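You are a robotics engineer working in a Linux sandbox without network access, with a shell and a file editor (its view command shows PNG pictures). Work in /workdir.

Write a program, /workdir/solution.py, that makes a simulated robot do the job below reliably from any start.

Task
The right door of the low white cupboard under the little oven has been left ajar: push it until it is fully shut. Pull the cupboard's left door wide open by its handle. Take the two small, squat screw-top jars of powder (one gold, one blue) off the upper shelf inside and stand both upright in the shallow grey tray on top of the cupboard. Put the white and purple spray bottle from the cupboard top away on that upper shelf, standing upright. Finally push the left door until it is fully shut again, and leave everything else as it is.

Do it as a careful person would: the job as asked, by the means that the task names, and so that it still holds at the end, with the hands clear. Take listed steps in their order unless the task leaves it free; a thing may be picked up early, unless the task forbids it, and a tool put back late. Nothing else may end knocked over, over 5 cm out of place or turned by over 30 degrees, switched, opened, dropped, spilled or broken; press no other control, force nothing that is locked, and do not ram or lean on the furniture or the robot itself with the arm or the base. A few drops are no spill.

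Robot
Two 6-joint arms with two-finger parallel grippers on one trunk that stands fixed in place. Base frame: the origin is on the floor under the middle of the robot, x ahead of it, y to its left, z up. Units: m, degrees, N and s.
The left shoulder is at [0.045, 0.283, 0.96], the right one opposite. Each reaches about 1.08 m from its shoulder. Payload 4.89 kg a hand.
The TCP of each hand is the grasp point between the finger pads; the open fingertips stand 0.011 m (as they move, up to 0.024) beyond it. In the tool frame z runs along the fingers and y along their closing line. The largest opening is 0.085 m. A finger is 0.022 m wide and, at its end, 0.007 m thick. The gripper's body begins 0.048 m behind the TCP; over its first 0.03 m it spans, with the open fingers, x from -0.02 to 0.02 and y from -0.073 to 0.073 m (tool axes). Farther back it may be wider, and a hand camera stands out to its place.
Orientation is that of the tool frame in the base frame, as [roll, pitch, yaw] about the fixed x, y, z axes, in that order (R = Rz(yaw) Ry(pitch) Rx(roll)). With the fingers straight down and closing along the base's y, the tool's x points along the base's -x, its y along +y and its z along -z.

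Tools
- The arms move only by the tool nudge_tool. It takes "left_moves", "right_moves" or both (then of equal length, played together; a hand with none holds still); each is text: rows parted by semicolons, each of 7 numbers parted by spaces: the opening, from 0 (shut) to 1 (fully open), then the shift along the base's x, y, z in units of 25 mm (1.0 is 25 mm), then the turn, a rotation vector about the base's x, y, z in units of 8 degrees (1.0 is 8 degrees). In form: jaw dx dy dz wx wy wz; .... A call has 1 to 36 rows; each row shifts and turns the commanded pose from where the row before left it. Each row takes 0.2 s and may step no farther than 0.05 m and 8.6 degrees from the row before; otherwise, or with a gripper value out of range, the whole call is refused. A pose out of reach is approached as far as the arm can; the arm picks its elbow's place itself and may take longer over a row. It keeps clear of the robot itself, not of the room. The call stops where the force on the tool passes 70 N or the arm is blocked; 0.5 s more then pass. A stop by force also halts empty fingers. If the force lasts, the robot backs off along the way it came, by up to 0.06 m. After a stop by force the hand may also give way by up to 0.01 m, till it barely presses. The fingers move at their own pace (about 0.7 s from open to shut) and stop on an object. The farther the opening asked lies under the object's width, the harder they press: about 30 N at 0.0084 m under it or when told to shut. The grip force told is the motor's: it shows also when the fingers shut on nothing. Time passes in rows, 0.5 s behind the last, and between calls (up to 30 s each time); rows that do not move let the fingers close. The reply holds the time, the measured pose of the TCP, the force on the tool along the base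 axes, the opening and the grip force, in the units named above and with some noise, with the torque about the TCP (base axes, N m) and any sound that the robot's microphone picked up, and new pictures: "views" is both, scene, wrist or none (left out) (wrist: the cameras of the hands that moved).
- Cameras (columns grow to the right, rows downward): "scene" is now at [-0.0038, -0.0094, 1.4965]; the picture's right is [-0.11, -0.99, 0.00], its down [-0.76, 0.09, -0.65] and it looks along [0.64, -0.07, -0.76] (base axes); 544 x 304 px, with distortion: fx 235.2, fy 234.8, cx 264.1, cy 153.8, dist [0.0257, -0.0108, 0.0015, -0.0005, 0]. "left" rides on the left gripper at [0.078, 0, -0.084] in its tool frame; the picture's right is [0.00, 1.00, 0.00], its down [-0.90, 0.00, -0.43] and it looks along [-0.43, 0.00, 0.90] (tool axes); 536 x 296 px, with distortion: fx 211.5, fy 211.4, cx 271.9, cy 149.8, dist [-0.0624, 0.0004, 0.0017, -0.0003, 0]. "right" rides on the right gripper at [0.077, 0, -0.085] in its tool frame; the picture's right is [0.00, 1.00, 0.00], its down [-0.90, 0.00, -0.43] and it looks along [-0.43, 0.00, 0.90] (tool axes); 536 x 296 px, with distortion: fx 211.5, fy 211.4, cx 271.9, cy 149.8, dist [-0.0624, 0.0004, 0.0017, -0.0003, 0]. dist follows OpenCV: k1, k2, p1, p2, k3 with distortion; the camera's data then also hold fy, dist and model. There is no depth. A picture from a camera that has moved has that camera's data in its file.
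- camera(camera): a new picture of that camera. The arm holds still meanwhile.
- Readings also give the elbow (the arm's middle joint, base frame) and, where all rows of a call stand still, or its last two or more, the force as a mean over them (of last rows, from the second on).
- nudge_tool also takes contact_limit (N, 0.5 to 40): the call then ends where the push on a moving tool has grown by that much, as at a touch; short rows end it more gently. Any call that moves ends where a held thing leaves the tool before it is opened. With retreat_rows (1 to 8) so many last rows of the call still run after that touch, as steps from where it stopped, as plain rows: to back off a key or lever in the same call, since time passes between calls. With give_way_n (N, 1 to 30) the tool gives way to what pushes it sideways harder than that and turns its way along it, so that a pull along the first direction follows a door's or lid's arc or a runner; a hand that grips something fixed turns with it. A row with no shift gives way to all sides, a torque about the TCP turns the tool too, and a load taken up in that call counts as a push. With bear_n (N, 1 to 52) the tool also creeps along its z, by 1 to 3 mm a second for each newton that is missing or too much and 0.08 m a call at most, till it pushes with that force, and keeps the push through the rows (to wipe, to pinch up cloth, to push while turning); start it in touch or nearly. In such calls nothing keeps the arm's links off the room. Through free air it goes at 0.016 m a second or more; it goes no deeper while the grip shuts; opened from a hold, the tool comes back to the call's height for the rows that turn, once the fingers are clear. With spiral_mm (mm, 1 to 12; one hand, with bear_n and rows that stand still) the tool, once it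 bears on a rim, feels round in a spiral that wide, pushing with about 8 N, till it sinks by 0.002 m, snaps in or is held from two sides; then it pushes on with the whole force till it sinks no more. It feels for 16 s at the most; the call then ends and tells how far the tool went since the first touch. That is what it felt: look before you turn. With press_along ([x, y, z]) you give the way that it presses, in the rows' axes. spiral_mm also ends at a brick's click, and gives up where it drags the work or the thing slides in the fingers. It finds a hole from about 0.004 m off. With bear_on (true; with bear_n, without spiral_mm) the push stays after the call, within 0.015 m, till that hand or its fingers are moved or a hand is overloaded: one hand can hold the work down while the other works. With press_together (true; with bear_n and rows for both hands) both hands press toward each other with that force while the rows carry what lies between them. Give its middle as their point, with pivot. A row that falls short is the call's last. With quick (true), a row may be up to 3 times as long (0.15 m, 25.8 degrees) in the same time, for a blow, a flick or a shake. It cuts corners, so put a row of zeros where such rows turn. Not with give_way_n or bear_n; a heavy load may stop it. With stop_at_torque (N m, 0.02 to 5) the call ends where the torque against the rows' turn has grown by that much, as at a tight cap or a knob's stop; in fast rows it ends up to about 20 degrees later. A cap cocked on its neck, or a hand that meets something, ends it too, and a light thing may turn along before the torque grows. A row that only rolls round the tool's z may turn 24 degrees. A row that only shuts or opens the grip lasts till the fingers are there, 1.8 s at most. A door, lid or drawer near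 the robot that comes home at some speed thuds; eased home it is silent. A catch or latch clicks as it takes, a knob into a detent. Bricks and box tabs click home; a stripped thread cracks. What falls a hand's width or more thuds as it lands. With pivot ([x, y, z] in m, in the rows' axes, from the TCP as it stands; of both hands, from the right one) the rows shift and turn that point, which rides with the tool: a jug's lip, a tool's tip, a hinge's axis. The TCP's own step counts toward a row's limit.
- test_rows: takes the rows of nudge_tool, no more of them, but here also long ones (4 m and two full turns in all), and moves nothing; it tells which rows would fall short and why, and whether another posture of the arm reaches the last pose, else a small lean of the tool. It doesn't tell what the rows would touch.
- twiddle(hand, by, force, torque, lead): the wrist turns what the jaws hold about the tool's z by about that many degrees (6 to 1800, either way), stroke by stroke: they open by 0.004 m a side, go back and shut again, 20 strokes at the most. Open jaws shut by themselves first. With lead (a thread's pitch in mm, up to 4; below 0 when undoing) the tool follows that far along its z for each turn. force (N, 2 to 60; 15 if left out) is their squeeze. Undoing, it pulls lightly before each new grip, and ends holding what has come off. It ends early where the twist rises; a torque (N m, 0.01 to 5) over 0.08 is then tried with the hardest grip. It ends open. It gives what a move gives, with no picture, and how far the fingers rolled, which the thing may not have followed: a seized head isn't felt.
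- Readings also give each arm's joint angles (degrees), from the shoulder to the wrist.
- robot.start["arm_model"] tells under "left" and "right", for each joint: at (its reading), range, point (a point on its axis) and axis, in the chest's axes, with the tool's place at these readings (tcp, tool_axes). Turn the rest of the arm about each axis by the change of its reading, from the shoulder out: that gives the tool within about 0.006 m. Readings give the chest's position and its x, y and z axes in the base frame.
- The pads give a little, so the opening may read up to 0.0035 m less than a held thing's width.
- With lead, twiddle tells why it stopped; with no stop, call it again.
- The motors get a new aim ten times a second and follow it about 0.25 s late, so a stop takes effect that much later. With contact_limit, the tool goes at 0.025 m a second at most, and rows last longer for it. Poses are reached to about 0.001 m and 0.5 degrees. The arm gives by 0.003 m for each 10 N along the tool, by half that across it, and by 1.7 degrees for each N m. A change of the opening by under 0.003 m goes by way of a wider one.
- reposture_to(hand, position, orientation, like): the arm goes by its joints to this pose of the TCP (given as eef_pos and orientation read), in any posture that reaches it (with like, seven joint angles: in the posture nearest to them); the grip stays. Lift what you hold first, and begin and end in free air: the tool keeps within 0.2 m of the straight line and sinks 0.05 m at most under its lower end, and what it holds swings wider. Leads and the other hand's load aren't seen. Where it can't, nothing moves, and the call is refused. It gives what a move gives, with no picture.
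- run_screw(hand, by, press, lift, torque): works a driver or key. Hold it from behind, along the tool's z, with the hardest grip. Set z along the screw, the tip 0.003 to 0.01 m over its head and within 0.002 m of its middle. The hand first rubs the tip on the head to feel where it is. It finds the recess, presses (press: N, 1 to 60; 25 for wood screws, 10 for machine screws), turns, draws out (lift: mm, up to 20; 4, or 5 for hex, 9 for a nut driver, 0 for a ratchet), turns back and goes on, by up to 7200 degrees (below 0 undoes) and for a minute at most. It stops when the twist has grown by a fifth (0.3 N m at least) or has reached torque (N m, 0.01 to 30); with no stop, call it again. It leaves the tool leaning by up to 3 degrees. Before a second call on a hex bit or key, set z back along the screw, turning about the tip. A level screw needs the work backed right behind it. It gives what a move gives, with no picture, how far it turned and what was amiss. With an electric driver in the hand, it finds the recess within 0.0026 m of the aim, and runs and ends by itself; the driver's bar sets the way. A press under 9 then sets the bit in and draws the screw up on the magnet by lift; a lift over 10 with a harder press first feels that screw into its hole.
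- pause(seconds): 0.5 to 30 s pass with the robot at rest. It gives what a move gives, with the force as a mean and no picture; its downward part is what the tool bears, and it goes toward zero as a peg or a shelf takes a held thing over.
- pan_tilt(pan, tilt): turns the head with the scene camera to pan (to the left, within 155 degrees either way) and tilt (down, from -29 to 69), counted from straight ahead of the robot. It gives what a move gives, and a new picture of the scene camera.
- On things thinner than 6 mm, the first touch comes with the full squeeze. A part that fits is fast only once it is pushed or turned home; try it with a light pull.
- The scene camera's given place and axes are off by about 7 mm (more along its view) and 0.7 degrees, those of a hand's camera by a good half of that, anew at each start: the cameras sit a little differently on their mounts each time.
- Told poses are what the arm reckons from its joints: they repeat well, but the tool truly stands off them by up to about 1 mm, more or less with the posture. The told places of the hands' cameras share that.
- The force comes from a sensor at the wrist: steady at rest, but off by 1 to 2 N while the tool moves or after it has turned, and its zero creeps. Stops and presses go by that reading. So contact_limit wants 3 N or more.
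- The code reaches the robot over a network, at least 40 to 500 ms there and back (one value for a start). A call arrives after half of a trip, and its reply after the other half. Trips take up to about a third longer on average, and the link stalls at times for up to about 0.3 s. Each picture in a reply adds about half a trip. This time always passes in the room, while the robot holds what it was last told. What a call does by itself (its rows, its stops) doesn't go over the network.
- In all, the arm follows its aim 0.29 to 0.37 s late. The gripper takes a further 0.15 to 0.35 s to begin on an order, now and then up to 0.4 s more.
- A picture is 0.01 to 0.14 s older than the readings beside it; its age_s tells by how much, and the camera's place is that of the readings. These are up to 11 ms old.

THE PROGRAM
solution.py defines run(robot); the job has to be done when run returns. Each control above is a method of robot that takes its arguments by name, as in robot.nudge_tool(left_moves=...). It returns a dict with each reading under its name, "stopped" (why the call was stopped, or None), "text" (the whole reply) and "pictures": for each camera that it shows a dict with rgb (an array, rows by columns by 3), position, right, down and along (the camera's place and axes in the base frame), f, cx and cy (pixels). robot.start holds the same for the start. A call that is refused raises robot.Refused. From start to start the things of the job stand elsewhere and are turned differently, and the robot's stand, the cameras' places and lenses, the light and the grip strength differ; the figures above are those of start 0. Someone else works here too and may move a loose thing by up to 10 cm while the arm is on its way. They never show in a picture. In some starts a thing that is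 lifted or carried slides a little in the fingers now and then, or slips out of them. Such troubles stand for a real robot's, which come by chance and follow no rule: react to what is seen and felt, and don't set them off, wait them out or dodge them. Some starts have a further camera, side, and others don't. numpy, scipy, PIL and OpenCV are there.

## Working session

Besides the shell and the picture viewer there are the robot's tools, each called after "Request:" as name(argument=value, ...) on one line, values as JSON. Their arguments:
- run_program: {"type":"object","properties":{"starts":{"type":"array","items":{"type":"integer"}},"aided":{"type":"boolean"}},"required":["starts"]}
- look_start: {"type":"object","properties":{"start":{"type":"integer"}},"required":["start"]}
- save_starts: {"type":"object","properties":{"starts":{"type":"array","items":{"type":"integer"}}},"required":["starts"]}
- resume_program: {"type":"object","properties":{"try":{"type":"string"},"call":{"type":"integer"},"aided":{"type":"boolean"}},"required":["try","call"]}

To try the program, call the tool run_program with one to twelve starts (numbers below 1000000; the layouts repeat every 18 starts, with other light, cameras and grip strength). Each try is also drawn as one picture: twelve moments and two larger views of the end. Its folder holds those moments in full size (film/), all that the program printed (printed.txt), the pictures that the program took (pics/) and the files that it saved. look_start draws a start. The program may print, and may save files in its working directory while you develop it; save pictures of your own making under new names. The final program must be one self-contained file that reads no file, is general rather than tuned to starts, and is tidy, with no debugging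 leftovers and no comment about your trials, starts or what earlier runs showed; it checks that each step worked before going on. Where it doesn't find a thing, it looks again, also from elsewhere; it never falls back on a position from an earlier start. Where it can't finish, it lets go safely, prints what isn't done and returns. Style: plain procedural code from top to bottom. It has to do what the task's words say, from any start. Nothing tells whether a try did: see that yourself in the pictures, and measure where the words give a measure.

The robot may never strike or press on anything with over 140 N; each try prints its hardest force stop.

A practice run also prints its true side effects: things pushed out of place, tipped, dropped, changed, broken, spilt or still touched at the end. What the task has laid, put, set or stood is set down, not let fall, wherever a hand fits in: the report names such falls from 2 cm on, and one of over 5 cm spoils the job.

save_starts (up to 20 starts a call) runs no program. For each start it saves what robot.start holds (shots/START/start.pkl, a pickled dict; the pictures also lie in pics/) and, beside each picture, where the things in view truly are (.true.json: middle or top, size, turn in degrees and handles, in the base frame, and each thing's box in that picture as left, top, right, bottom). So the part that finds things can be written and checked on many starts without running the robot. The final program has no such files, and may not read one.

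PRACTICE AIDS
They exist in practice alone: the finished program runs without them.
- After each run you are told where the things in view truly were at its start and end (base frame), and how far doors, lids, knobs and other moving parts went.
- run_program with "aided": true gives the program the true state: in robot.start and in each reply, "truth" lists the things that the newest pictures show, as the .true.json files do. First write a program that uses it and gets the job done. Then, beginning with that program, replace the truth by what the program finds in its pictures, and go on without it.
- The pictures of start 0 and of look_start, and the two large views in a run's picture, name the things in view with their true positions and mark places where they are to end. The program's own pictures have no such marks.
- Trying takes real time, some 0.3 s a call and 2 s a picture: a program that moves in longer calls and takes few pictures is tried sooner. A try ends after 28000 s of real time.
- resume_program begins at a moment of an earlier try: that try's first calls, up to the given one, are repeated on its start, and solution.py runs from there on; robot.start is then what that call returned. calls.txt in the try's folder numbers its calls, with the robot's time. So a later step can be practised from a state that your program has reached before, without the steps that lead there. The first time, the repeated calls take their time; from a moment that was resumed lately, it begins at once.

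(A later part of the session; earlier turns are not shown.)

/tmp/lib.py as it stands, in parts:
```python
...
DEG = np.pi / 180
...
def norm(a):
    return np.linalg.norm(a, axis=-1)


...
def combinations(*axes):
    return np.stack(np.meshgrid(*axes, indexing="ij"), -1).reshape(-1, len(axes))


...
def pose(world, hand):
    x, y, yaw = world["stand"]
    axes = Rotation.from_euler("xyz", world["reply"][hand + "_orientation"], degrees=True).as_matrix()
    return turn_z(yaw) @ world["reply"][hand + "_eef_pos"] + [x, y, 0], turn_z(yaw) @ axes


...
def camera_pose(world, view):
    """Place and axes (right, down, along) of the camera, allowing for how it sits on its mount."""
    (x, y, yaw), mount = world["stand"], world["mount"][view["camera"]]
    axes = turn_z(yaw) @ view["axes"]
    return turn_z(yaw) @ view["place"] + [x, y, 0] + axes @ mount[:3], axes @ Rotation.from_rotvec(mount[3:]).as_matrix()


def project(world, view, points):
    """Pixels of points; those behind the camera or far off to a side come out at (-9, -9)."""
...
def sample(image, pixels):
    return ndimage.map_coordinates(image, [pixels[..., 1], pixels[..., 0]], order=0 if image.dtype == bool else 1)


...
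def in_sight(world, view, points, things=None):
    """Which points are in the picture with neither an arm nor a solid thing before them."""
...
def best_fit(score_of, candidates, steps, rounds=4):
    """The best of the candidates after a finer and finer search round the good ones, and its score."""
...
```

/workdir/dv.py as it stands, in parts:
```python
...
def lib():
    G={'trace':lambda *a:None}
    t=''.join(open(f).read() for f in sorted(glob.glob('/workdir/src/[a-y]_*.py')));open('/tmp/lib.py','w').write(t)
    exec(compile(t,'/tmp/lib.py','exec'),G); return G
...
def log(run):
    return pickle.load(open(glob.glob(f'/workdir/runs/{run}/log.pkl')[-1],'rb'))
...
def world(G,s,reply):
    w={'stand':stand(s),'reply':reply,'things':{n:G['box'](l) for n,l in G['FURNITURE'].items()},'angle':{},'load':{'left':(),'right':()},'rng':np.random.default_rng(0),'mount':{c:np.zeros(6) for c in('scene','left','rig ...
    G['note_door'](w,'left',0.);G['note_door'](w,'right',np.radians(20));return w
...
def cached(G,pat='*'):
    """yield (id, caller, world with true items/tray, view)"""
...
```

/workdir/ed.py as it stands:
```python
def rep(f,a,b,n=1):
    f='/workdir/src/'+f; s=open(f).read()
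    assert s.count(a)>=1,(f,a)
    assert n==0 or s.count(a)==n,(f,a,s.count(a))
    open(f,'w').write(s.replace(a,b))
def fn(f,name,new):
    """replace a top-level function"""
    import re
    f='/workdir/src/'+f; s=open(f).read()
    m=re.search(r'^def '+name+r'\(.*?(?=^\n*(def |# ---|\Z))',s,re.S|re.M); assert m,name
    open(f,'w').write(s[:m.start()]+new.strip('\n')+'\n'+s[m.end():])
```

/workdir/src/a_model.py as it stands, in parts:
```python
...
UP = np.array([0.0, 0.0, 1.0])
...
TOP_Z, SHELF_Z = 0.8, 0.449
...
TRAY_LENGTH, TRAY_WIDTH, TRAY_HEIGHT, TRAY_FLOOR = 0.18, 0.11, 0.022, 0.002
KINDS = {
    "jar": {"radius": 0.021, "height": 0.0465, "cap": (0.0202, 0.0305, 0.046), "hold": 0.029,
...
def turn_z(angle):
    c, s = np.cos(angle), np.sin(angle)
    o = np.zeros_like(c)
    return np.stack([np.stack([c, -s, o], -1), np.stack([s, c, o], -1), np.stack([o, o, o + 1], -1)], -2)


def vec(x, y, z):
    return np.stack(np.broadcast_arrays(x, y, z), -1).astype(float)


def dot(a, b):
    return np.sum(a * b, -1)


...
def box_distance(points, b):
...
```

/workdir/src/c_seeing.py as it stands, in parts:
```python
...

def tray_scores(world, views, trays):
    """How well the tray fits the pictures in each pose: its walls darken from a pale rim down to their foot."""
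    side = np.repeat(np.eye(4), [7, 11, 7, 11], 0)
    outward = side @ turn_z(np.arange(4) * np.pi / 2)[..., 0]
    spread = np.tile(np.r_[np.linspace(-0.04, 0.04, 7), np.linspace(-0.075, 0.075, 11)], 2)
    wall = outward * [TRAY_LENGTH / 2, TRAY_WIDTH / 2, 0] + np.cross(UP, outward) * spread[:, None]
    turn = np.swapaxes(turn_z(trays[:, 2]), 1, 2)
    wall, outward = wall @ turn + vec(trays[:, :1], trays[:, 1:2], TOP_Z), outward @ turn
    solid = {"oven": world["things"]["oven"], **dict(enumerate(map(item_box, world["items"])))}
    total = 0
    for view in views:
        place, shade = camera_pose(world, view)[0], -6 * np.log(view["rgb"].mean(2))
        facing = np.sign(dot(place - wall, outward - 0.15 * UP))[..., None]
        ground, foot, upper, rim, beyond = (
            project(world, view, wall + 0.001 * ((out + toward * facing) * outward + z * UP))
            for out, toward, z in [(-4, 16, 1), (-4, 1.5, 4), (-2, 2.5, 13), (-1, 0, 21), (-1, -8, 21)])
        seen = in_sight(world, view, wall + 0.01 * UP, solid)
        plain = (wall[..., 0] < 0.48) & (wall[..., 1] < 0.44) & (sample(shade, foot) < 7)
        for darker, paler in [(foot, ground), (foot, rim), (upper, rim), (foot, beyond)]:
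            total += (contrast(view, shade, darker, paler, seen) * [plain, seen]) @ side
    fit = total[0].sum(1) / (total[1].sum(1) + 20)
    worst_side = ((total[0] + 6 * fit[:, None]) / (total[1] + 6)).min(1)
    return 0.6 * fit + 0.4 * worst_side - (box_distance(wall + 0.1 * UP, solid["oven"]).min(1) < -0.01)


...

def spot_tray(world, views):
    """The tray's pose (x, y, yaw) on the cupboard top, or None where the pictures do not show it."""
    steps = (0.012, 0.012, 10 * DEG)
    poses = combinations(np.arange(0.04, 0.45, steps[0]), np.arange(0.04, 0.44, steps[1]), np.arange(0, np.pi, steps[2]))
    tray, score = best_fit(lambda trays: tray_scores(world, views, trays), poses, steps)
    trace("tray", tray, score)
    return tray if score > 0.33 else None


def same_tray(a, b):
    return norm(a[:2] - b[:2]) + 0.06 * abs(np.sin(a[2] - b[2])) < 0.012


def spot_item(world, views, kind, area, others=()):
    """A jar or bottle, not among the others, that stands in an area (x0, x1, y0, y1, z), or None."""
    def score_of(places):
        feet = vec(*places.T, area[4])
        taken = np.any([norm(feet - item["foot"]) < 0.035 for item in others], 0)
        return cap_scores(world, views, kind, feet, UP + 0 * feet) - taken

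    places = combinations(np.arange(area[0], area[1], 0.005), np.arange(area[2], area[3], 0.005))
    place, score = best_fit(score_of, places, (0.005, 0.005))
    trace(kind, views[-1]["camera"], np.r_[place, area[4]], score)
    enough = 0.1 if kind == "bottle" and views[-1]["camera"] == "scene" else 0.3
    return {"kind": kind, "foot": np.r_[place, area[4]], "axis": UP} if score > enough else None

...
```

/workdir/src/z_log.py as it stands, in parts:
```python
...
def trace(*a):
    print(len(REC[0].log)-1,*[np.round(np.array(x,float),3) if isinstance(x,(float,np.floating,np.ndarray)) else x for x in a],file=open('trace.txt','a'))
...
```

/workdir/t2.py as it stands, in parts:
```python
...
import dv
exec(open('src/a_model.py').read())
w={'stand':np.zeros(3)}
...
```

```bash
cd /workdir && cat src/d_doors.py src/z_log.py dv.py ed.py mk.py t9.py pv.py build.sh; ls; ls runs cache
```

```text
# ---------------------------------------------------------------- the doors

def note_door(world, door, angle):
    world["angle"][door] = angle
    world["things"].update(door_boxes(door, angle))


def swing_poses(door, swing, angle):
    """Tool poses on a door at the given angles. The hand's slant to the door changes evenly through a swing."""
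    share = np.clip((angle - swing["from"]) / (swing["to"] - swing["from"]), 0, 1)
    slant = swing["slant"] + share * swing["slant change"]
    axes = hand_axes(slant - SIDE[door] * angle, swing["pitch"] + share * swing["pitch change"], swing["flip"])
    if swing["pull"]:
        return door_point(door, angle, HANDLE_ALONG, HANDLE_OUT, swing["z"]) - 0.003 * axes[..., 2], axes
    inward = vec(np.cos(angle), -SIDE[door] * np.sin(angle), 0)
    corner = 0.011 * abs(dot(axes[..., 0], inward)) + 0.007 * abs(dot(axes[..., 1], inward))
    return door_point(door, angle, swing["along"], corner, swing["z"]) - 0.024 * axes[..., 2], axes


def off_door(door, swing, angle):
    """The shift that takes the hand clear of the door at an end of a swing."""
    away = -0.06 * swing_poses(door, swing, angle)[1][..., 2]
    return away if swing["pull"] else away - 0.03 * vec(np.cos(angle), -SIDE[door] * np.sin(angle), 0)


def draw_swings(rng, pull, count=15000):
    """Random ways to hold a handle or to touch a door, each with how much it is liked."""
    def draw(low, high):
        return rng.uniform(low, high, (count, 1))

    on_top = pull & (draw(0, 1) < 0.2)
    steepest = np.where(on_top, 100, 60 if pull else 88) * DEG
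    slant, pitch = draw(-65, 65) * DEG * ~on_top, draw(0, 1) * steepest
    slant_change = (draw(-72, 72) * DEG - slant) * draw(0, 1) ** 0.5 * ~on_top
    pitch_change = (draw(0, 1) * steepest - pitch) * (draw(0, 1) < 0.4)
    along = draw(0.25, 0.42)
    if pull:
        z = np.where(on_top, HANDLE_Z + 0.063, HANDLE_Z + draw(-0.02, 0.03))
        liking = -0.008 * abs(slant_change) - 0.02 * abs(pitch_change) - 0.005 * slant ** 2
    else:
        z = draw(0.6, 0.775)
        liking = 0.05 * along - 0.008 * (slant + slant_change) ** 2 - 0.005 * (pitch + pitch_change) ** 2
    return {"slant": slant, "slant change": slant_change, "pitch": pitch, "pitch change": pitch_change, "along": along,
            "z": z, "flip": np.sign(draw(-1, 1)), "branch": np.sign(draw(-1, 1))}, liking[:, 0]


def plan_swing(world, door, goal, pull):
    """Choose the hand, and its hold or touch, for moving a door from where it stands to the goal angle."""
    start = world["angle"][door]
    angles = np.r_[start, np.linspace(start, goal, int(abs(goal - start) / (6 * DEG)) + 2), goal]
    touch = [("tip", door + " handle"), ("finger", door + " handle")] if pull else [("tip", door + " door")]
    best, best_score = None, -np.inf
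    for hand in SIDE:
        options, score = draw_swings(world["rng"], pull)
        swing = {"hand": hand, "pull": pull, "from": start, "to": goal, **options}
        places, axes = swing_poses(door, swing, angles)
        places[:, [0, -1]] += off_door(door, swing, np.array([start, goal]))
        q = joints_for(world, hand, places, axes, swing["branch"])
        score += (0.08 * np.minimum(joint_room(q).min(1), 0.15) - 0.002 * abs(np.diff(q, axis=1)).max(2).sum(1)
                  - 0.002 * (swing["branch"][:, 0] * joints(world, hand)[4] < 0))
        kept = np.nonzero(reachable(q))[0]
        gap = np.full(len(kept), 0.02)
        for step, angle in sorted(enumerate(angles), key=lambda pair: -pair[1]):
            things = {**world["things"], **door_boxes(door, angle)}
            near = {name: things.pop(name) for name in (door + " door", door + " handle")}
            width = (HANDLE_JAWS if angle == start else LOOSE_JAWS if angle == goal else 2 * HANDLE_RADIUS) * pull
            gap = np.minimum(gap, clearance(world, hand, q[kept, step], width, things=things) - 0.005)
            kept, gap = kept[gap > 0], gap[gap > 0]
            gap = np.minimum(gap, 4 * clearance(world, hand, q[kept, step], width, touch=touch, things=near))
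            kept, gap = kept[gap > 0], gap[gap > 0]
        if len(kept) and (score[kept] + gap).max() > best_score:
            pick = np.argmax(score[kept] + gap)
            best_score = score[kept[pick]] + gap[pick]
            best = {**swing, **{name: values[kept[pick], 0] for name, values in options.items()}, "gap": gap[pick]}
    return best


def reach_door(world, door, swing, width):
    """Bring the hand in front of the place where its swing begins."""
    hand = swing["hand"]
    place, axes = swing_poses(door, swing, swing["from"])
    park(world, OTHER[hand])
    set_jaws(world, hand, width)
    travel(world, hand, joints_for(world, hand, place + off_door(door, swing, swing["from"]), axes, swing["branch"]))
    return place, axes


def push_door(world, door):
    """Push a door home with the shut fingertips, and feel that it stands against the cupboard."""
    swing = plan_swing(world, door, 0.0, False) or plan_swing(world, door, world["angle"][door] / 2, False)
    if swing is None:
        raise Failed(f"no hand can push the {door} door")
    hand, goal = swing["hand"], swing["to"]
    reach_door(world, door, swing, 0)
    last_bit = min(goal + 3 * DEG, swing["from"])
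    stopped = follow(world, hand, *swing_poses(door, swing, np.linspace(swing["from"], last_bit, 40)), 0.2, contact_limit=15)
    if not stopped and goal == 0:
        stopped = follow(world, hand, *swing_poses(door, swing, np.linspace(last_bit, -2 * DEG, 6)), 0.05, contact_limit=8)
    angles = np.arange(-2, 110, 0.1) * DEG
    angle = angles[np.argmin(norm(swing_poses(door, swing, angles)[0] - pose(world, hand)[0]))]
    shut = bool(stopped) and angle < 1.2 * DEG
    note_door(world, door, 0.0 if shut else max(angle, 0.0))
    shift_tool(world, hand, off_door(door, swing, angle))
    return shut


def pull_door(world, door, swing):
    """Take a door by its handle and draw it along its arc, yielding to what pushes the hand off the arc."""
    hand = swing["hand"]
    place, axes = reach_door(world, door, swing, HANDLE_JAWS)
    held = not follow(world, hand, [place], axes, 0.3, contact_limit=8)
    if held:
        set_jaws(world, hand, 0)
    angle = swing["from"]
    while held and angle < swing["to"]:
        angles = np.linspace(angle, min(angle + (15 if angle > swing["from"] else 5) * DEG, swing["to"]), 6)
        places, axes = swing_poses(door, swing, angles)
        push, along_arc = force(world, hand), vec(np.cos(angle), -SIDE[door] * np.sin(angle), 0)
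        give = GIVE * (push - along_arc * dot(push, along_arc))
        held = HANDLE_RADIUS < opening(world, hand) < 3 * HANDLE_RADIUS
        held = held and not follow(world, hand, places[1:] + give, axes[1:], 0.3, (places[0], axes[0]))
        angle = angles[-1] if held else angle
    shift_tool(world, hand, GIVE * force(world, hand))
    set_jaws(world, hand, max(LOOSE_JAWS, opening(world, hand)))
    note_door(world, door, angle)
    shift_tool(world, hand, off_door(door, swing, angle), 0.25)



# ---- dev logger
import pickle, time
class Rec:
    def __init__(s,r):
        s.r=r; s.start=r.start; s.Refused=r.Refused; s.log=[('start',{},dict(r.start),'')]
    def __getattr__(s,n):
        def f(**k):
            import sys
            fr=sys._getframe(1);names=[]
            while fr and fr.f_code.co_name!='run': names.append(fr.f_code.co_name); fr=fr.f_back
            names='<'.join(names)
            try: o=getattr(s.r,n)(**k)
            except Exception as e:
                print('  #REFUSED',n,names,e); raise
            s.log.append((n,k,dict(o),names))
            if o.get('stopped') and 'as much as was asked' not in o['stopped'] or o.get('heard') not in (None,'click'): print('  #',len(s.log)-1,o.get('time_s'),names,o.get('stopped'),o.get('heard'))
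            return o
        return f
_run=run;REC=[]
def run(robot):
    r=Rec(robot);REC[:]=[r];t=time.process_time()
    try: _run(r)
    finally:
        pickle.dump(r.log,open('log.pkl','wb')); print('  #cpu',round(time.process_time()-t))

def trace(*a):
    print(len(REC[0].log)-1,*[np.round(np.array(x,float),3) if isinstance(x,(float,np.floating,np.ndarray)) else x for x in a],file=open('trace.txt','a'))
def peek(w,h): w['robot'].camera(camera=h)
"""dev helpers (not part of the solution)"""
import json,glob,pickle,numpy as np,cv2
def truth(s):
    T={}
    for f in glob.glob(f'shots/{s}/pics/*.true.json'):
        for t in json.load(open(f))['things']: T[t['name']]=t
    return T
def frame(s):
    T=truth(s%18); a=np.array(T['left cupboard door']['pivot'][:2]); b=np.array(T['right cupboard door']['pivot'][:2])
    d=a-b; yaw=np.arctan2(-d[0],d[1]); c=(a+b)/2
    return np.array([c[0],c[1],yaw])
def M(fr):
    c,s=np.cos(fr[2]),np.sin(fr[2]); return np.array([[c,-s,0,fr[0]],[s,c,0,fr[1]],[0,0,1,0],[0,0,0,1]])
def load(path):
    p=json.load(open(path[:-4]+'.json')); p={k:(np.array(v,float) if isinstance(v,list) else v) for k,v in p.items()}
    p['rgb']=cv2.imread(path)[:,:,::-1].copy(); return p
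def toroom(p,fr):
    T=np.linalg.inv(M(fr)); q=dict(p); q['position']=T[:3,:3]@p['position']+T[:3,3]
    for k in('right','down','along'): q[k]=T[:3,:3]@p[k]
    return q
def proj(p,X):
    X=np.asarray(X,float)-p['position']; z=X@p['along']; x=X@p['right']/z; y=X@p['down']/z
    k1,k2,p1,p2,k3=p.get('dist',np.zeros(5)); r=x*x+y*y; g=1+k1*r+k2*r*r
    u=x*g+2*p1*x*y+p2*(r+2*x*x); v=y*g+p1*(r+2*y*y)+2*p2*x*y
    return np.stack([p['f']*u+p['cx'],p.get('fy',p['f'])*v+p['cy']],-1),(z>0.02)&(r<3.2)
def ray(p,uv):
    K=np.array([[p['f'],0,p['cx']],[0,p.get('fy',p['f']),p['cy']],[0,0,1]])
    n=cv2.undistortPointsIter(np.array(uv,float).reshape(-1,1,2),K,np.array(p.get('dist',np.zeros(5)),float),None,None,(3,50,1e-9)).reshape(-1,2)
    d=n[:,:1]*p['right']+n[:,1:]*p['down']+p['along']; return d/np.linalg.norm(d,axis=1,keepdims=True)
def hit(p,uv,val,ax=2):
    d=ray(p,uv); return p['position']+d*((val-p['position'][ax])/d[:,ax])[:,None]
def tri(obs):
    A=np.zeros((3,3));b=np.zeros(3)
    for p,uv in obs:
        d=ray(p,uv)[0];P=np.eye(3)-np.outer(d,d);A+=P;b+=P@p['position']
    X=np.linalg.solve(A,b);return X,[np.round(proj(p,X)[0]-uv,1) for p,uv in obs]
def boxedges(b):
    x0,x1,y0,y1,z0,z1=b;E=[]
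    for y in(y0,y1):
        for z in(z0,z1):E.append(((x0,y,z),(x1,y,z)))
    for x in(x0,x1):
        for z in(z0,z1):E.append(((x,y0,z),(x,y1,z)))
        for y in(y0,y1):E.append(((x,y,z0),(x,y,z1)))
    return E
def draw(p,edges,sc=2,col=(255,0,0),im=None):
    if im is None: im=cv2.resize(p['rgb'],None,fx=sc,fy=sc,interpolation=cv2.INTER_CUBIC)
    for a,b in edges:
        uv,ok=proj(p,np.linspace(a,b,40));uv=((uv+.5)*sc-.5)*16
        for i in range(39):
            if ok[i] and ok[i+1] and abs(uv[i:i+2]).max()<1e6: cv2.line(im,tuple(uv[i].astype(int)),tuple(uv[i+1].astype(int)),col,1,cv2.LINE_AA,4)
    return im
def save(n,im): cv2.imwrite(n,np.ascontiguousarray(im[:,:,::-1]))
def grid(ims,cols):
    h=max(i.shape[0] for i in ims);w=max(i.shape[1] for i in ims);G=np.zeros((h*((len(ims)+cols-1)//cols),w*cols,3),np.uint8)
    for k,i in enumerate(ims):G[k//cols*h:k//cols*h+i.shape[0],k%cols*w:k%cols*w+i.shape[1]]=i
    return G
np.set_printoptions(precision=4,suppress=True,linewidth=170)
def lib():
    G={'trace':lambda *a:None}
    t=''.join(open(f).read() for f in sorted(glob.glob('/workdir/src/[a-y]_*.py')));open('/tmp/lib.py','w').write(t)
    exec(compile(t,'/tmp/lib.py','exec'),G); return G
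def stand(s):
    fr=frame(s);I=np.linalg.inv(M(fr));return np.array([I[0,3],I[1,3],-fr[2]])
def log(run):
    return pickle.load(open(glob.glob(f'/workdir/runs/{run}/log.pkl')[-1],'rb'))
def things(r):
    t=r.get('truth',[]);t=t if isinstance(t,list) else t['things'];return {x['name']:x for x in t}
def world(G,s,reply):
    w={'stand':stand(s),'reply':reply,'things':{n:G['box'](l) for n,l in G['FURNITURE'].items()},'angle':{},'load':{'left':(),'right':()},'rng':np.random.default_rng(0),'mount':{c:np.zeros(6) for c in('scene','left','right','side')},'views':[],'items':[],'rest':{}}
    G['note_door'](w,'left',0.);G['note_door'](w,'right',np.radians(20));return w
def views(G,run):
    """yield (index, caller, world, view, truth) for each logged picture, with the true stand and door angles"""
    L=log(run);s=int(run.split('start')[1]);w=world(G,s,L[0][2]);T={}
    for i,(n,k,r,nm) in enumerate(L):
        if 'left_joint angles' in r: w['reply']=r
        T.update(things(r))
        for d in('left','right'):
            if d+' cupboard door' in T: a=T[d+' cupboard door']['now'];G['note_door'](w,d,np.radians(a)*(a>.3))
        for c,p in (r.get('pictures') or {}).items(): yield i,nm,w,G['make_view'](w,c,p),T
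def room(s,c):
    st=stand(s);a,b=np.cos(st[2]),np.sin(st[2]);return np.array([a*c[0]-b*c[1]+st[0],b*c[0]+a*c[1]+st[1],c[2]])
def show(v,sc=1): return cv2.resize(np.clip(v['rgb']*170,0,255).astype(np.uint8),None,fx=sc,fy=sc,interpolation=cv2.INTER_CUBIC)
NAMES={'mould release spray':'bottle','jar of gold mica':'jar','jar of blue mica':'jar'}
def cached(G,pat='*'):
    """yield (id, caller, world with true items/tray, view)"""
    for f in sorted(glob.glob(f'/workdir/cache/{pat}.pkl')):
        st,mount,out=pickle.load(open(f,'rb'));R=lambda c:G['turn_z'](st[2])@c+[st[0],st[1],0]
        for i,nm,v,T,th,ang,rep,now in out:
            w={'stand':st,'mount':mount,'things':th,'angle':ang,'reply':rep,'load':{'left':(),'right':()},'T':T,'R':R}
            w['items']=[{'kind':k,'axis':G['UP'],'foot':np.r_[R(T[n]['centre'])[:2],T[n]['foot_top_z'][0]],'now':n in now} for n,k in NAMES.items() if n in T]
            t=T['drying tray'];w['tray']=np.r_[R(t['centre'])[:2],np.radians(t['yaw'])+st[2]]
            yield f"{f.split('/')[-1][:-4]}:{i}",nm,w,dict(v,rgb=v['rgb'].astype(np.float32))
def rep(f,a,b,n=1):
    f='/workdir/src/'+f; s=open(f).read()
    assert s.count(a)>=1,(f,a)
    assert n==0 or s.count(a)==n,(f,a,s.count(a))
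    open(f,'w').write(s.replace(a,b))
def fn(f,name,new):
    """replace a top-level function"""
    import re
    f='/workdir/src/'+f; s=open(f).read()
    m=re.search(r'^def '+name+r'\(.*?(?=^\n*(def |# ---|\Z))',s,re.S|re.M); assert m,name
    open(f,'w').write(s[:m.start()]+new.strip('\n')+'\n'+s[m.end():])
"""cache views + fitted world + truth items for runs"""
from dv import *
import dv,sys,os
G=lib();globals().update(G)
for run in sys.argv[1:]:
    s=int(run.split('start')[1]);st=dv.stand(s);out=[];errs=[];L=log(run);held=None
    for i,nm,w,v,T in views(G,run):
        if i==0: continue
        if i>135: break
        R=lambda c:turn_z(w['stand'][2])@c+[w['stand'][0],w['stand'][1],0]
        if i<24 and (v['camera']=='scene' or i<17):
            fit_stand(w,v,(10,5,2));errs.append(((R(turn_z(-st[2])@[-st[0],.2-st[1],0])-[0,.2,0])*1e3)[:2].round().astype(int))
        out.append([i,nm,dict(v,rgb=v['rgb'].astype(np.float16),rays=None),dict(T),dict(w['things']),dict(w['angle']),{k:x for k,x in w['reply'].items() if k not in('pictures','text','truth')},set(things(L[i][2]))])
    pickle.dump((w['stand'],w['mount'],out),open(f'cache/{run}.pkl','wb'));print(run,*errs,'yaw',round((w['stand'][2]-st[2])/DEG,2))
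from dv import *
import dv,time,sys
G=lib();globals().update(G)
steps = (0.012, 0.012, 10 * DEG)
poses = combinations(np.arange(0.04, 0.45, steps[0]), np.arange(0.04, 0.44, steps[1]), np.arange(0, np.pi, steps[2]))
last=None
for id_,nm,w,v in cached(G,sys.argv[1]):
    if v['camera']=='scene' or camera_pose(w,v)[0][2]<.86: continue
    jar=any(i['kind']=='jar' and i['foot'][2]>.82 for i in w['items'])
    if not('close_look' in nm and 'find_cup' not in nm and in_sight(w,v,np.r_[w['tray'][:2],.82][None])[0] or jar and 'peek' not in nm): continue
    tr=w['tray'];f=lambda x:tray_scores(w,[v],x)
    p,a=best_fit(f,tr[None],(.03,.03,.15));q,b=best_fit(f,poses[(norm(poses[:,:2]-p[:2])>.03)|(abs(np.sin(poses[:,2]-p[2]))>.5)],steps)
    r,i=id_.split(':')
    if r!=last: print('\n',r[9:],end=' ');last=r
    print(f"|{i}{'j'*jar} {norm(p[:2]-tr[:2])*1e3:.0f} {a*100:.0f}/{b*100:.0f}"+'!'*int(a<b+.05),end='')
"""pv.py cols scale run:i,j,k ...  -> v/a.png ; pv.py run -> list pictures"""
from dv import *
import sys
if len(sys.argv)==2:
    print(' '.join(f"{i}{list(r['pictures'])[0][0]}:{[x for x in nm.split('<') if x not in('look','turn_head','head_look','peek')][0][:7]}" for i,(n,k,r,nm) in enumerate(log(sys.argv[1])) if r.get('pictures')));sys.exit()
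ims=[]
for a in sys.argv[3:]:
    run,ii=a.split(':');L=log(run)
    for i in ii.split(','):
        for p in L[int(i)][2]['pictures'].values():
            im=cv2.resize(p['rgb'],None,fx=float(sys.argv[2]),fy=float(sys.argv[2]),interpolation=cv2.INTER_AREA);cv2.putText(im,run.split('start')[1]+':'+i,(4,16),0,.5,(255,255,0),2);ims.append(im)
save('v/a.png',grid(ims,int(sys.argv[1])))
#!/bin/bash
cd /workdir; cat src/[a-y]_*.py "$@" > solution.py; python3 -m py_compile solution.py
__pycache__
build.sh
cache
cal.py
dv.py
ed.py
mk.py
mont.py
pics
pv.py
runs
shots
solution.py
src
start0
t1.py
t10.py
t11.py
t12.py
t2.py
t3.py
t4.py
t5.py
t6.py
t7.py
t8.py
t9.py
tab.py
v
cache:
004_start2.pkl
005_start1.pkl
005_start12.pkl
005_start16.pkl
005_start3.pkl
010_start10.pkl
010_start21.pkl
010_start40.pkl
010_start59.pkl

runs:
002_start1
003_start0
004_start12
004_start2
004_start3
005_start1
005_start12
005_start16
005_start3
006_start3
007_start3
008_start3
009_start3
010_start10
010_start21
010_start40
010_start59
```

```bash
cd /workdir && cat t12.py t8.py; python3 pv.py 010_start10; python3 pv.py 3 0.8 010_start10:69,74,79 010_start40:85,90 010_start21:40
```

```text
import pickle,numpy as np,itertools
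D=pickle.load(open('/tmp/D.pkl','rb'))
names=[(c,)+p for c in('near','far') for p in list(itertools.combinations(range(8),2))+[(3,5,6),(4,5,6),(2,5,7),(1,2,5),(0,2,5),(1,2,3),(5,6,7),(3,4,5),(2,4,5)]]
F=[]
for id_,(l,near,seen,plain) in D:
    f=[]
    for c,*p in names:
        d=l[...,p[1]]-l[...,p[0]] if len(p)==2 else 2*l[...,p[1]]-l[...,p[0]]-l[...,p[2]]
        f.append((np.tanh(10*d)*seen*plain*(near==(c=='near'))).sum(1)/(seen.sum(1)+5))
    F.append(np.array(f,np.float32).T)
def loss(w):
    t=[]
    for f in F:
        s=f@w/max(abs(w).sum()/2,1);t.append(s[:9].max()-s[9:].max())
    t=np.array(t);return np.mean(np.log1p(np.exp(-30*(t-.03)))),t
w=np.zeros(len(names),np.float32)
w[names.index(('near',3,5))]=1;w[names.index(('far',3,5))]=1
for it in range(16):
    if abs(w).sum()>=8:
        k=min(np.nonzero(w)[0],key=lambda k:loss(w-np.sign(w[k])*np.eye(len(w),dtype='f')[k])[0]+np.random.rand()*.1);w[k]-=np.sign(w[k])
    best=min(((loss(w+s*e)[0],k,s) for k,e in enumerate(np.eye(len(w),dtype='f')) for s in(1,-1)));w[best[1]]+=best[2];t=loss(w)[1]
    if it in(1,3,5,15): print(round(best[0],3),np.percentile(t,[0,10,50]).round(2),[(names[k],int(w[k])) for k in np.nonzero(w)[0]])
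print([(D[k][0][9:],round(float(t[k]),2)) for k in np.argsort(t)[:8]])
from dv import *
import dv,time,sys
G=lib();globals().update(G)
ims=[]
for id_,nm,w,v in cached(G):
    if id_[9:] not in sys.argv[1:]: continue
    tr=w['tray'];f=lambda x:tray_scores(w,[v],x);p,a=best_fit(f,tr[None],(.03,.03,.15));U=[]
    for q in (p,tr):
        K=np.array([[1,1,0],[1,-1,0],[-1,-1,0],[-1,1,0],[1,1,0]])*[.089,.054,0]@turn_z(q[2]).T+[q[0],q[1],.821]
        U.append(project(w,v,np.vstack([line(a,b,.015) for a,b in zip(K,K[1:])])))
    A=np.clip(np.vstack(U),0,[536,296]);n=380;m=(A.max(0)+A.min(0))/2;sc=n/(1.25*(A.max(0)-A.min(0)).max())
    g=v['rgb']/np.median(sample(v['rgb'][...,1],A)[sample(v['free'],A)]);im=cv2.warpAffine(np.clip((g-.55)*380,0,255).astype(np.uint8),np.c_[np.eye(2)*sc,n/2-m*sc],(n,n),flags=cv2.INTER_CUBIC)
    for u,c in zip(U,((255,0,0),(0,200,0))):
        for x in u: cv2.circle(im,tuple(np.round((x-m)*sc+n/2).astype(int)),1,c,-1)
    ims.append(im)
save('v/a.png',grid(ims,4))
0s: 3s:find_cu 4s:find_cu 5s:overvie 7l:close_l 9l:close_l 12r:close_l 15r:close_l 22s:overvie 23s:overvie 25l:close_l 27l:close_l 31r:close_l 47s:overvie 48s:overvie 50l:close_l 55r:close_l 58r:close_l 62r:take 65r:take 67r:take 69r:hover_o 71s:hover_o 72r:hover_o 74r:hover_o 76s:hover_o 77r:hover_o 79r:hover_o 81s:hover_o 82r:hover_o 84r:hover_o 86s:hover_o 87r:hover_o 90r:set_dow 95r:set_dow 97s:overvie 98s:overvie 100l:close_l 104r:close_l 108r:close_l 112r:take 115r:take 117r:take 119r:hover_o 121s:hover_o 122r:hover_o 124r:hover_o 126s:hover_o 127r:hover_o 129r:hover_o 131s:hover_o 132r:hover_o 134r:hover_o 136s:hover_o 137r:hover_o 140r:set_dow 145r:set_dow 147s:overvie 148s:overvie 150l:close_l 155r:close_l 158r:close_l 162r:take 165r:take 167r:take 169r:hover_o 171s:hover_o 172r:hover_o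 174r:hover_o 176s:hover_o 177r:hover_o 179r:hover_o 181s:hover_o 182r:hover_o 184r:hover_o 186s:hover_o 187r:hover_o 190r:set_dow 195r:set_dow 197s:overvie 198s:overvie 200l:close_l 205r:close_l 208r:close_l 212r:take 215r:take 217r:take 219r:hover_o 221s:hover_o 222r:hover_o 224r:hover_o 226s:hover_o 227r:hover_o 229r:hover_o 231s:hover_o 232r:hover_o 234r:hover_o 236s:hover_o 237r:hover_o 240r:set_dow 245r:set_dow 247s:overvie 248s:overvie 250l:close_l 254r:close_l 257r:close_l 261r:take 264r:take 266r:take 268r:hover_o 270s:hover_o 271r:hover_o 273r:hover_o 275s:hover_o 276r:hover_o 278r:hover_o 280s:hover_o 281r:hover_o 283r:hover_o 285s:hover_o 286r:hover_o 289r:set_dow 294r:set_dow 296s:overvie 297s:overvie 299l:close_l 304r:close_l 307r:close_l 311r:take 314r:take 316r:take 318r:hover_o 320s:hover_o 321r:hover_o 323r:hover_o 325s:hover_o 326r:hover_o 328r:hover_o 330s:hover_o 331r:hover_o 333r:hover_o 335s:hover_o 336r:hover_o 339r:set_dow 344r:set_dow 346s:overvie
```

```bash
cd /workdir && python3 pv.py 3 0.9 010_start10:69,72,71,50,27,31 010_start40:85,90,26
```

```text
(no output)
```

View /workdir/v/a.png

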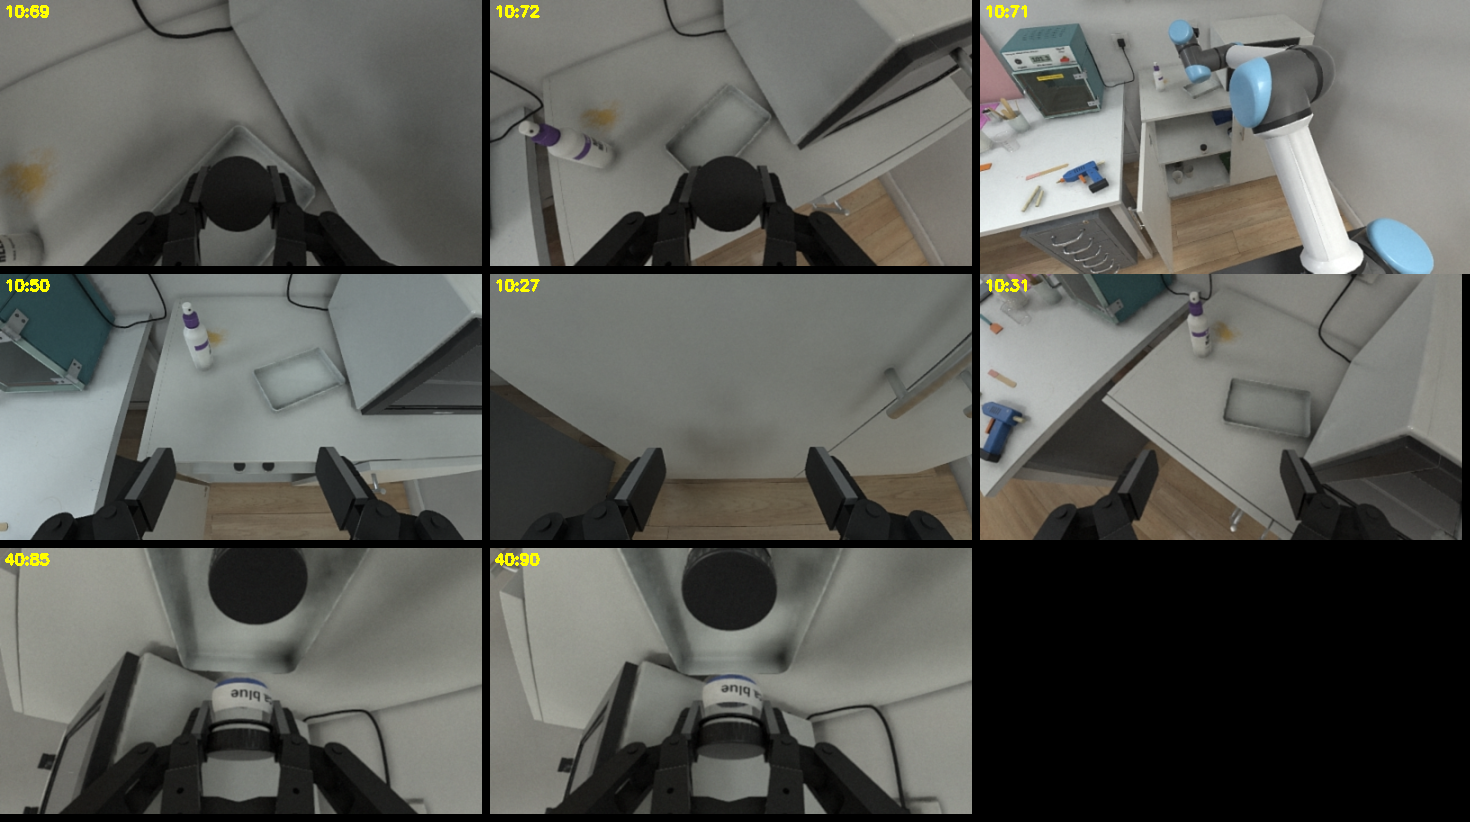

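```bash
cd /workdir && cat t11.py && python3 - <<'E'
from ed import *
fn('c_seeing.py','tray_scores','''
def tray_scores(world, views, trays):
    """How well the tray fits the pictures in each pose, by the shades across its walls and its pale rim."""
    outward = np.repeat(turn_z(np.arange(4) * np.pi / 2)[..., 0], [7, 11, 7, 11], 0)
    spread = np.tile(np.r_[np.linspace(-0.04, 0.04, 7), np.linspace(-0.075, 0.075, 11)], 2)
    wall = outward * [TRAY_LENGTH / 2, TRAY_WIDTH / 2, 0] + np.cross(UP, outward) * spread[:, None]
    turn = np.swapaxes(turn_z(trays[:, 2]), 1, 2)
    wall, outward = wall @ turn + vec(trays[:, :1], trays[:, 1:2], TOP_Z), outward @ turn
    solid = {"oven": world["things"]["oven"], **dict(enumerate(map(item_box, world["items"])))}
    total, count = 0, 5
    for view in views:
        facing = np.sign(dot(camera_pose(world, view)[0] - wall, outward - 0.15 * UP))
        pixels = np.array([project(world, view, wall + 0.001 * ((out + toward * facing[..., None]) * outward + z * UP))
                           for out, toward, z in TRAY_PROBES])
        ground, skirt, foot, low, high, rim, beyond = sample(10 * np.log(view["rgb"].mean(2)), pixels)
        near = np.tanh([rim - low, rim - beyond, 2 * rim - high - beyond, skirt + low - 2 * foot]).mean(0)
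        far = np.tanh([rim - low, rim - low, ground - high, ground - skirt]).mean(0)
        seen = in_sight(world, view, wall + 0.01 * UP, solid) & sample(view["free"], pixels[[0, -1]]).all(0)
        plain = (wall[..., 0] < 0.48) & (wall[..., 1] < 0.44) & (foot > -12)
        total, count = total + (np.where(facing > 0, near, far) * seen * plain).sum(1), count + seen.sum(1)
    return total / count - (box_distance(wall + 0.1 * UP, solid["oven"]).min(1) < -0.01)
''')
rep('a_model.py','KINDS = {','''# Points across a wall of the tray, in mm: outward, toward the camera and up.
TRAY_PROBES = [(-4, 18, 1), (-4, 7, 1), (-4, 1.5, 4), (-3, 2, 10), (-2, 2.5, 16), (-1.5, 0, 21), (-1.5, -3.5, 21)]
KINDS = {''')
E
(python3 t9.py '00*' > /tmp/o1 &) ; time python3 t9.py '01*'; sleep 20; cat /tmp/o1
```

```text
from dv import *
import dv,time,sys,itertools
from scipy.optimize import minimize
G=lib();globals().update(G)
steps = (0.012, 0.012, 10 * DEG)
poses = combinations(np.arange(0.04, 0.45, steps[0]), np.arange(0.04, 0.44, steps[1]), np.arange(0, np.pi, steps[2]))
PR=[(-4,18,1),(-4,7,1),(-4,1.5,4),(-3,2,10),(-2,2.5,16),(-1.5,0,21),(-1.5,-3.5,21),(-1.5,-9,21)]
def probes(w,v,trays):
    side = np.repeat(np.eye(4), [7, 11, 7, 11], 0);outward = side @ turn_z(np.arange(4) * np.pi / 2)[..., 0]
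    spread = np.tile(np.r_[np.linspace(-0.04, 0.04, 7), np.linspace(-0.075, 0.075, 11)], 2)
    wall = outward * [.09,.055, 0] + np.cross(UP, outward) * spread[:, None];turn = np.swapaxes(turn_z(trays[:, 2]), 1, 2)
    wall, outward = wall @ turn + vec(trays[:, :1], trays[:, 1:2], TOP_Z), outward @ turn
    solid = {"oven": w["things"]["oven"], **dict(enumerate(map(item_box, w["items"])))}
    place, L = camera_pose(w, v)[0], np.log(v["rgb"].mean(2));facing = np.sign(dot(place - wall, outward - 0.15 * UP))[..., None]
    U=np.stack([project(w,v,wall + 0.001 * ((o + t * facing) * outward + z * UP)) for o,t,z in PR],2)
    seen=in_sight(w,v,wall+.01*UP,solid)&sample(v['free'],U[:,:,2:7]).all(-1);l=sample(L,U);l=np.where(sample(v['free'],U),l,l[...,3:4])
    return l,facing[...,0]>0,seen,(wall[..., 0] < 0.48) & (wall[..., 1] < 0.44)&(l.min(-1)>-1.2)
D=[];rng=np.random.default_rng(0)
for id_,nm,w,v in cached(G):
    if v['camera']=='scene' or camera_pose(w,v)[0][2]<.86 or ('start10' in id_ and int(id_.split(':')[1])>80): continue
    jar=any(i['kind']=='jar' and i['foot'][2]>.82 for i in w['items'])
    if not('close_look' in nm and in_sight(w,v,np.r_[w['tray'][:2],.82][None])[0] or jar and 'peek' not in nm): continue
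    tr=w['tray'];c=poses[np.argsort(-tray_scores(w,[v],poses))[:400]];c=np.vstack([c,np.repeat(c[:60],5,0)+rng.normal(0,1,(300,3))*[.004,.004,.05],tr+rng.normal(0,1,(700,3))*[.012,.012,.05]])
    e=norm(c[:,:2]-tr[:2])+.06*abs(np.sin(c[:,2]-tr[2]));c=c[e>.009];c=np.vstack([tr+combinations([-.002,0,.002],[-.002,0,.002],[0]),c])
    D.append((id_,probes(w,v,c)))
pickle.dump(D,open('/tmp/D.pkl','wb'));print(len(D))

 10 |25 2 57/29|31 4 69/31|50 2 60/27|58 2 69/35|69j 11 35/33!|72j 3 66/42|74j 10 34/32!|77j 3 67/41|79j 10 35/33!|82j 2 66/41|84j 10 35/33!|87j 3 62/40|100 2 58/31|108 4 68/34|119j 8 41/38!|122j 3 66/39|124j 8 40/39!|127j 3 68/37|129j 8 41/38!|132j 3 67/38|134j 8 40/38!
 21 |27 4 53/31|47 4 49/29|65j 0 51/39
 40 |24 0 64/30|30 0 72/47|50 0 62/31|55 0 74/38|85j 2 58/52|88j 2 64/49|90j 3 59/54!
 59 |24 2 58/27|48 2 61/27|61j 3 57/60!|64j 2 79/46|66j 0 58/61!|69j 2 78/46|71j 4 57/60!|89j 2 49/37
 2 |6 2 68/30
 1 |6 6 55/30|10 2 47/24|71j 4 64/41|90j 2 69/53
 12 |6 3 69/37|10 2 66/40
 16 |6 0 55/30|10 2 59/32
 3 |6 4 56/30|10 7 53/38
real	0m35.283s
user	0m30.615s
sys	0m3.679s
```

```bash
cd /workdir && python3 - <<'E'
from ed import *
fn('c_seeing.py','spot_tray','''
def same_tray(a, b):
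    return norm(a[..., :2] - b[:2]) + 0.06 * abs(np.sin(a[..., 2] - b[2])) < 0.012


def spot_tray(world, views, trust=0.0):
    """The tray's pose (x, y, yaw), or None where the pictures do not show it; trust favours its last pose."""
    def score_of(trays):
        return tray_scores(world, views, trays) + (trust and trust * same_tray(trays, world["tray"]))

    steps = (0.012, 0.012, 10 * DEG)
    poses = combinations(np.arange(0.04, 0.45, steps[0]), np.arange(0.04, 0.44, steps[1]), np.arange(0, np.pi, steps[2]))
    tray, score = best_fit(score_of, np.vstack([poses, world["tray"]]) if trust else poses, steps)
    trace("tray", tray, score, trust)
    return tray if score > 0.4 else None
''')
s=open('src/c_seeing.py').read()
a='''def same_tray(a, b):
    return norm(a[:2] - b[:2]) + 0.06 * abs(np.sin(a[2] - b[2])) < 0.012


'''
assert a in s; open('src/c_seeing.py','w').write(s.replace(a,''))
E
cat > t13.py <<'E'
from dv import *
import dv,time,sys
G=lib();globals().update(G);S=[];G['trace']=lambda *a:S.append(a)
last=None
for id_,nm,w,v in cached(G,sys.argv[1]):
    if camera_pose(w,v)[0][2]<.86 or int(id_.split(':')[1])>100: continue
    jar=any(i['kind']=='jar' and i['foot'][2]>.82 for i in w['items'])
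    if not(('close_look' in nm or 'take_stock' in nm) and in_sight(w,v,np.r_[w['tray'][:2],.82][None])[0] or jar and 'peek' not in nm): continue
    t=time.time();spot_tray(w,[v]);p,a=S[-1][1:3];tr=w['tray']
    r,i=id_.split(':')
    if r!=last: print('\n',r[9:],end=' ');last=r
    print(f"|{i}{'j'*jar}{'s'*(v['camera']=='scene')} {norm(p[:2]-tr[:2])*1e3:.0f} {a*100:.0f}",end='')
print(time.time()-t)
E
(python3 t13.py '00*' > /tmp/o1 &) ; python3 t13.py '01*'; sleep 5; cat /tmp/o1; cat t3.py
```

```text
 10 |7 2 64|9 1 67|12 3 71|15 2 63|23s 6 41|25 3 58|31 4 69|48s 5 41|50 2 60|58 3 70|69j 149 33|71js 6 36|72j 2 67|74j 119 32|76js 6 36|77j 2 67|79j 108 33|81js 5 36|82j 2 68|84j 104 33|86js 5 36|87j 3 62|98s 6 41|100 3 59
 21 |8 4 48|10 3 54|13 1 56|16 1 53|25s 8 34|27 5 53|45s 8 34|47 4 51|65j 6 49|74s 6 27|95s 98 27|96s 99 27
 40 |7 2 48|9 1 63|12 2 66|14 4 56|22s 5 47|24 1 64|30 1 73|47s 5 48|50 1 63|55 1 74|73s 5 45|85j 1 59|87js 4 43|88j 1 65|90j 5 60|98s 1 37|99s 1 37
 59 |7 3 55|9 3 60|12 4 64|14 3 59|22s 2 51|24 2 59|45s 3 51|48 3 62|61j 50 60|63js 1 52|64j 2 80|66j 49 61|68js 1 53|69j 2 79|71j 44 60|79s 2 46|89j 2 49|97s 2 45|98s 2 470.8254063129425049

 2 |6 2 68
 1 |6 6 56|10 2 48|71j 4 65|90j 1 70
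 12 |6 3 69|10 2 66
 16 |6 1 56|10 1 59
 3 |6 4 56|10 6 540.8626108169555664
from dv import *
import dv,time,sys
globals().update(lib())
def mk(s,ang=94):
    d=pickle.load(open(f'shots/{s}/start.pkl','rb'));T=truth(s);st=dv.stand(s)
    w={'stand':st,'reply':d,'things':{n:box(l) for n,l in FURNITURE.items()},'angle':{},'load':{'left':(),'right':()},'rng':np.random.default_rng(0)}
    for h in SIDE: d[h+'_joint angles']=[-10,-30,0,70,40,90,0]
    R=lambda c:turn_z(st[2])@c+[st[0],st[1],0]
    note_door(w,'left',ang*DEG);note_door(w,'right',0*DEG)
    w['tray']=np.r_[R(T['drying tray']['centre'])[:2],T['drying tray']['yaw']*DEG+st[2]]
    w['items']=[{'kind':'jar','foot':np.array([.05,y,.449]),'axis':UP} for y in(.16,.26)]+[{'kind':'bottle','foot':R(T['mould release spray']['centre'])-.07*UP,'axis':UP}]
    note_loose_things(w);return w
def sh(g): return g and (g['hand'][0],int(g['branch']),int(g['flip']),round(g['pitch']/DEG),round(g['score']*1000))
def foot(w,g): return tool_pose(w,g['hand'],g['put'][1])[0]-KINDS[g['kind']]['hold']*UP
if __name__=='__main__':
  for s in map(int,sys.argv[1:]):
    w=mk(s);o=[s,w['stand'].round(2),w['tray'].round(2),w['items'][2]['foot'][:2].round(2)];b=w['items'][2]
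    note_door(w,'left',0.)
    for gl in (94,90,85,80,75,70):
        sw=plan_swing(w,'left',gl*DEG,True)
        if sw: break
    note_door(w,'left',gl*DEG);ps=plan_swing(w,'left',0,False)
    o+=[gl,sw and sw['hand'][0],ps and ps['hand'][0]]
    for i,it in enumerate(w['items'][:2]):
        note_loose_things(w)
        g=plan_grip(w,it,tray_spots(w),i==0)
        w2=dict(w,items=w['items'][:2]);note_loose_things(w2);g2=plan_grip(w2,it,tray_spots(w2),i==0)
        if g2 and (not g or g['score']<g2['score']-.012):
            gb=plan_grip(w,b,aside_spots(w2,g2),False);o+=['aside',sh(gb)]
            if gb: b['foot']=foot(w,gb);note_loose_things(w);g=plan_grip(w,it,tray_spots(w),i==0)
        o.append(sh(g))
        if g: it['foot']=foot(w,g)
    note_loose_things(w);o.append(sh(plan_grip(w,b,shelf_spots(w),False)))
    print(*o,flush=True)
```

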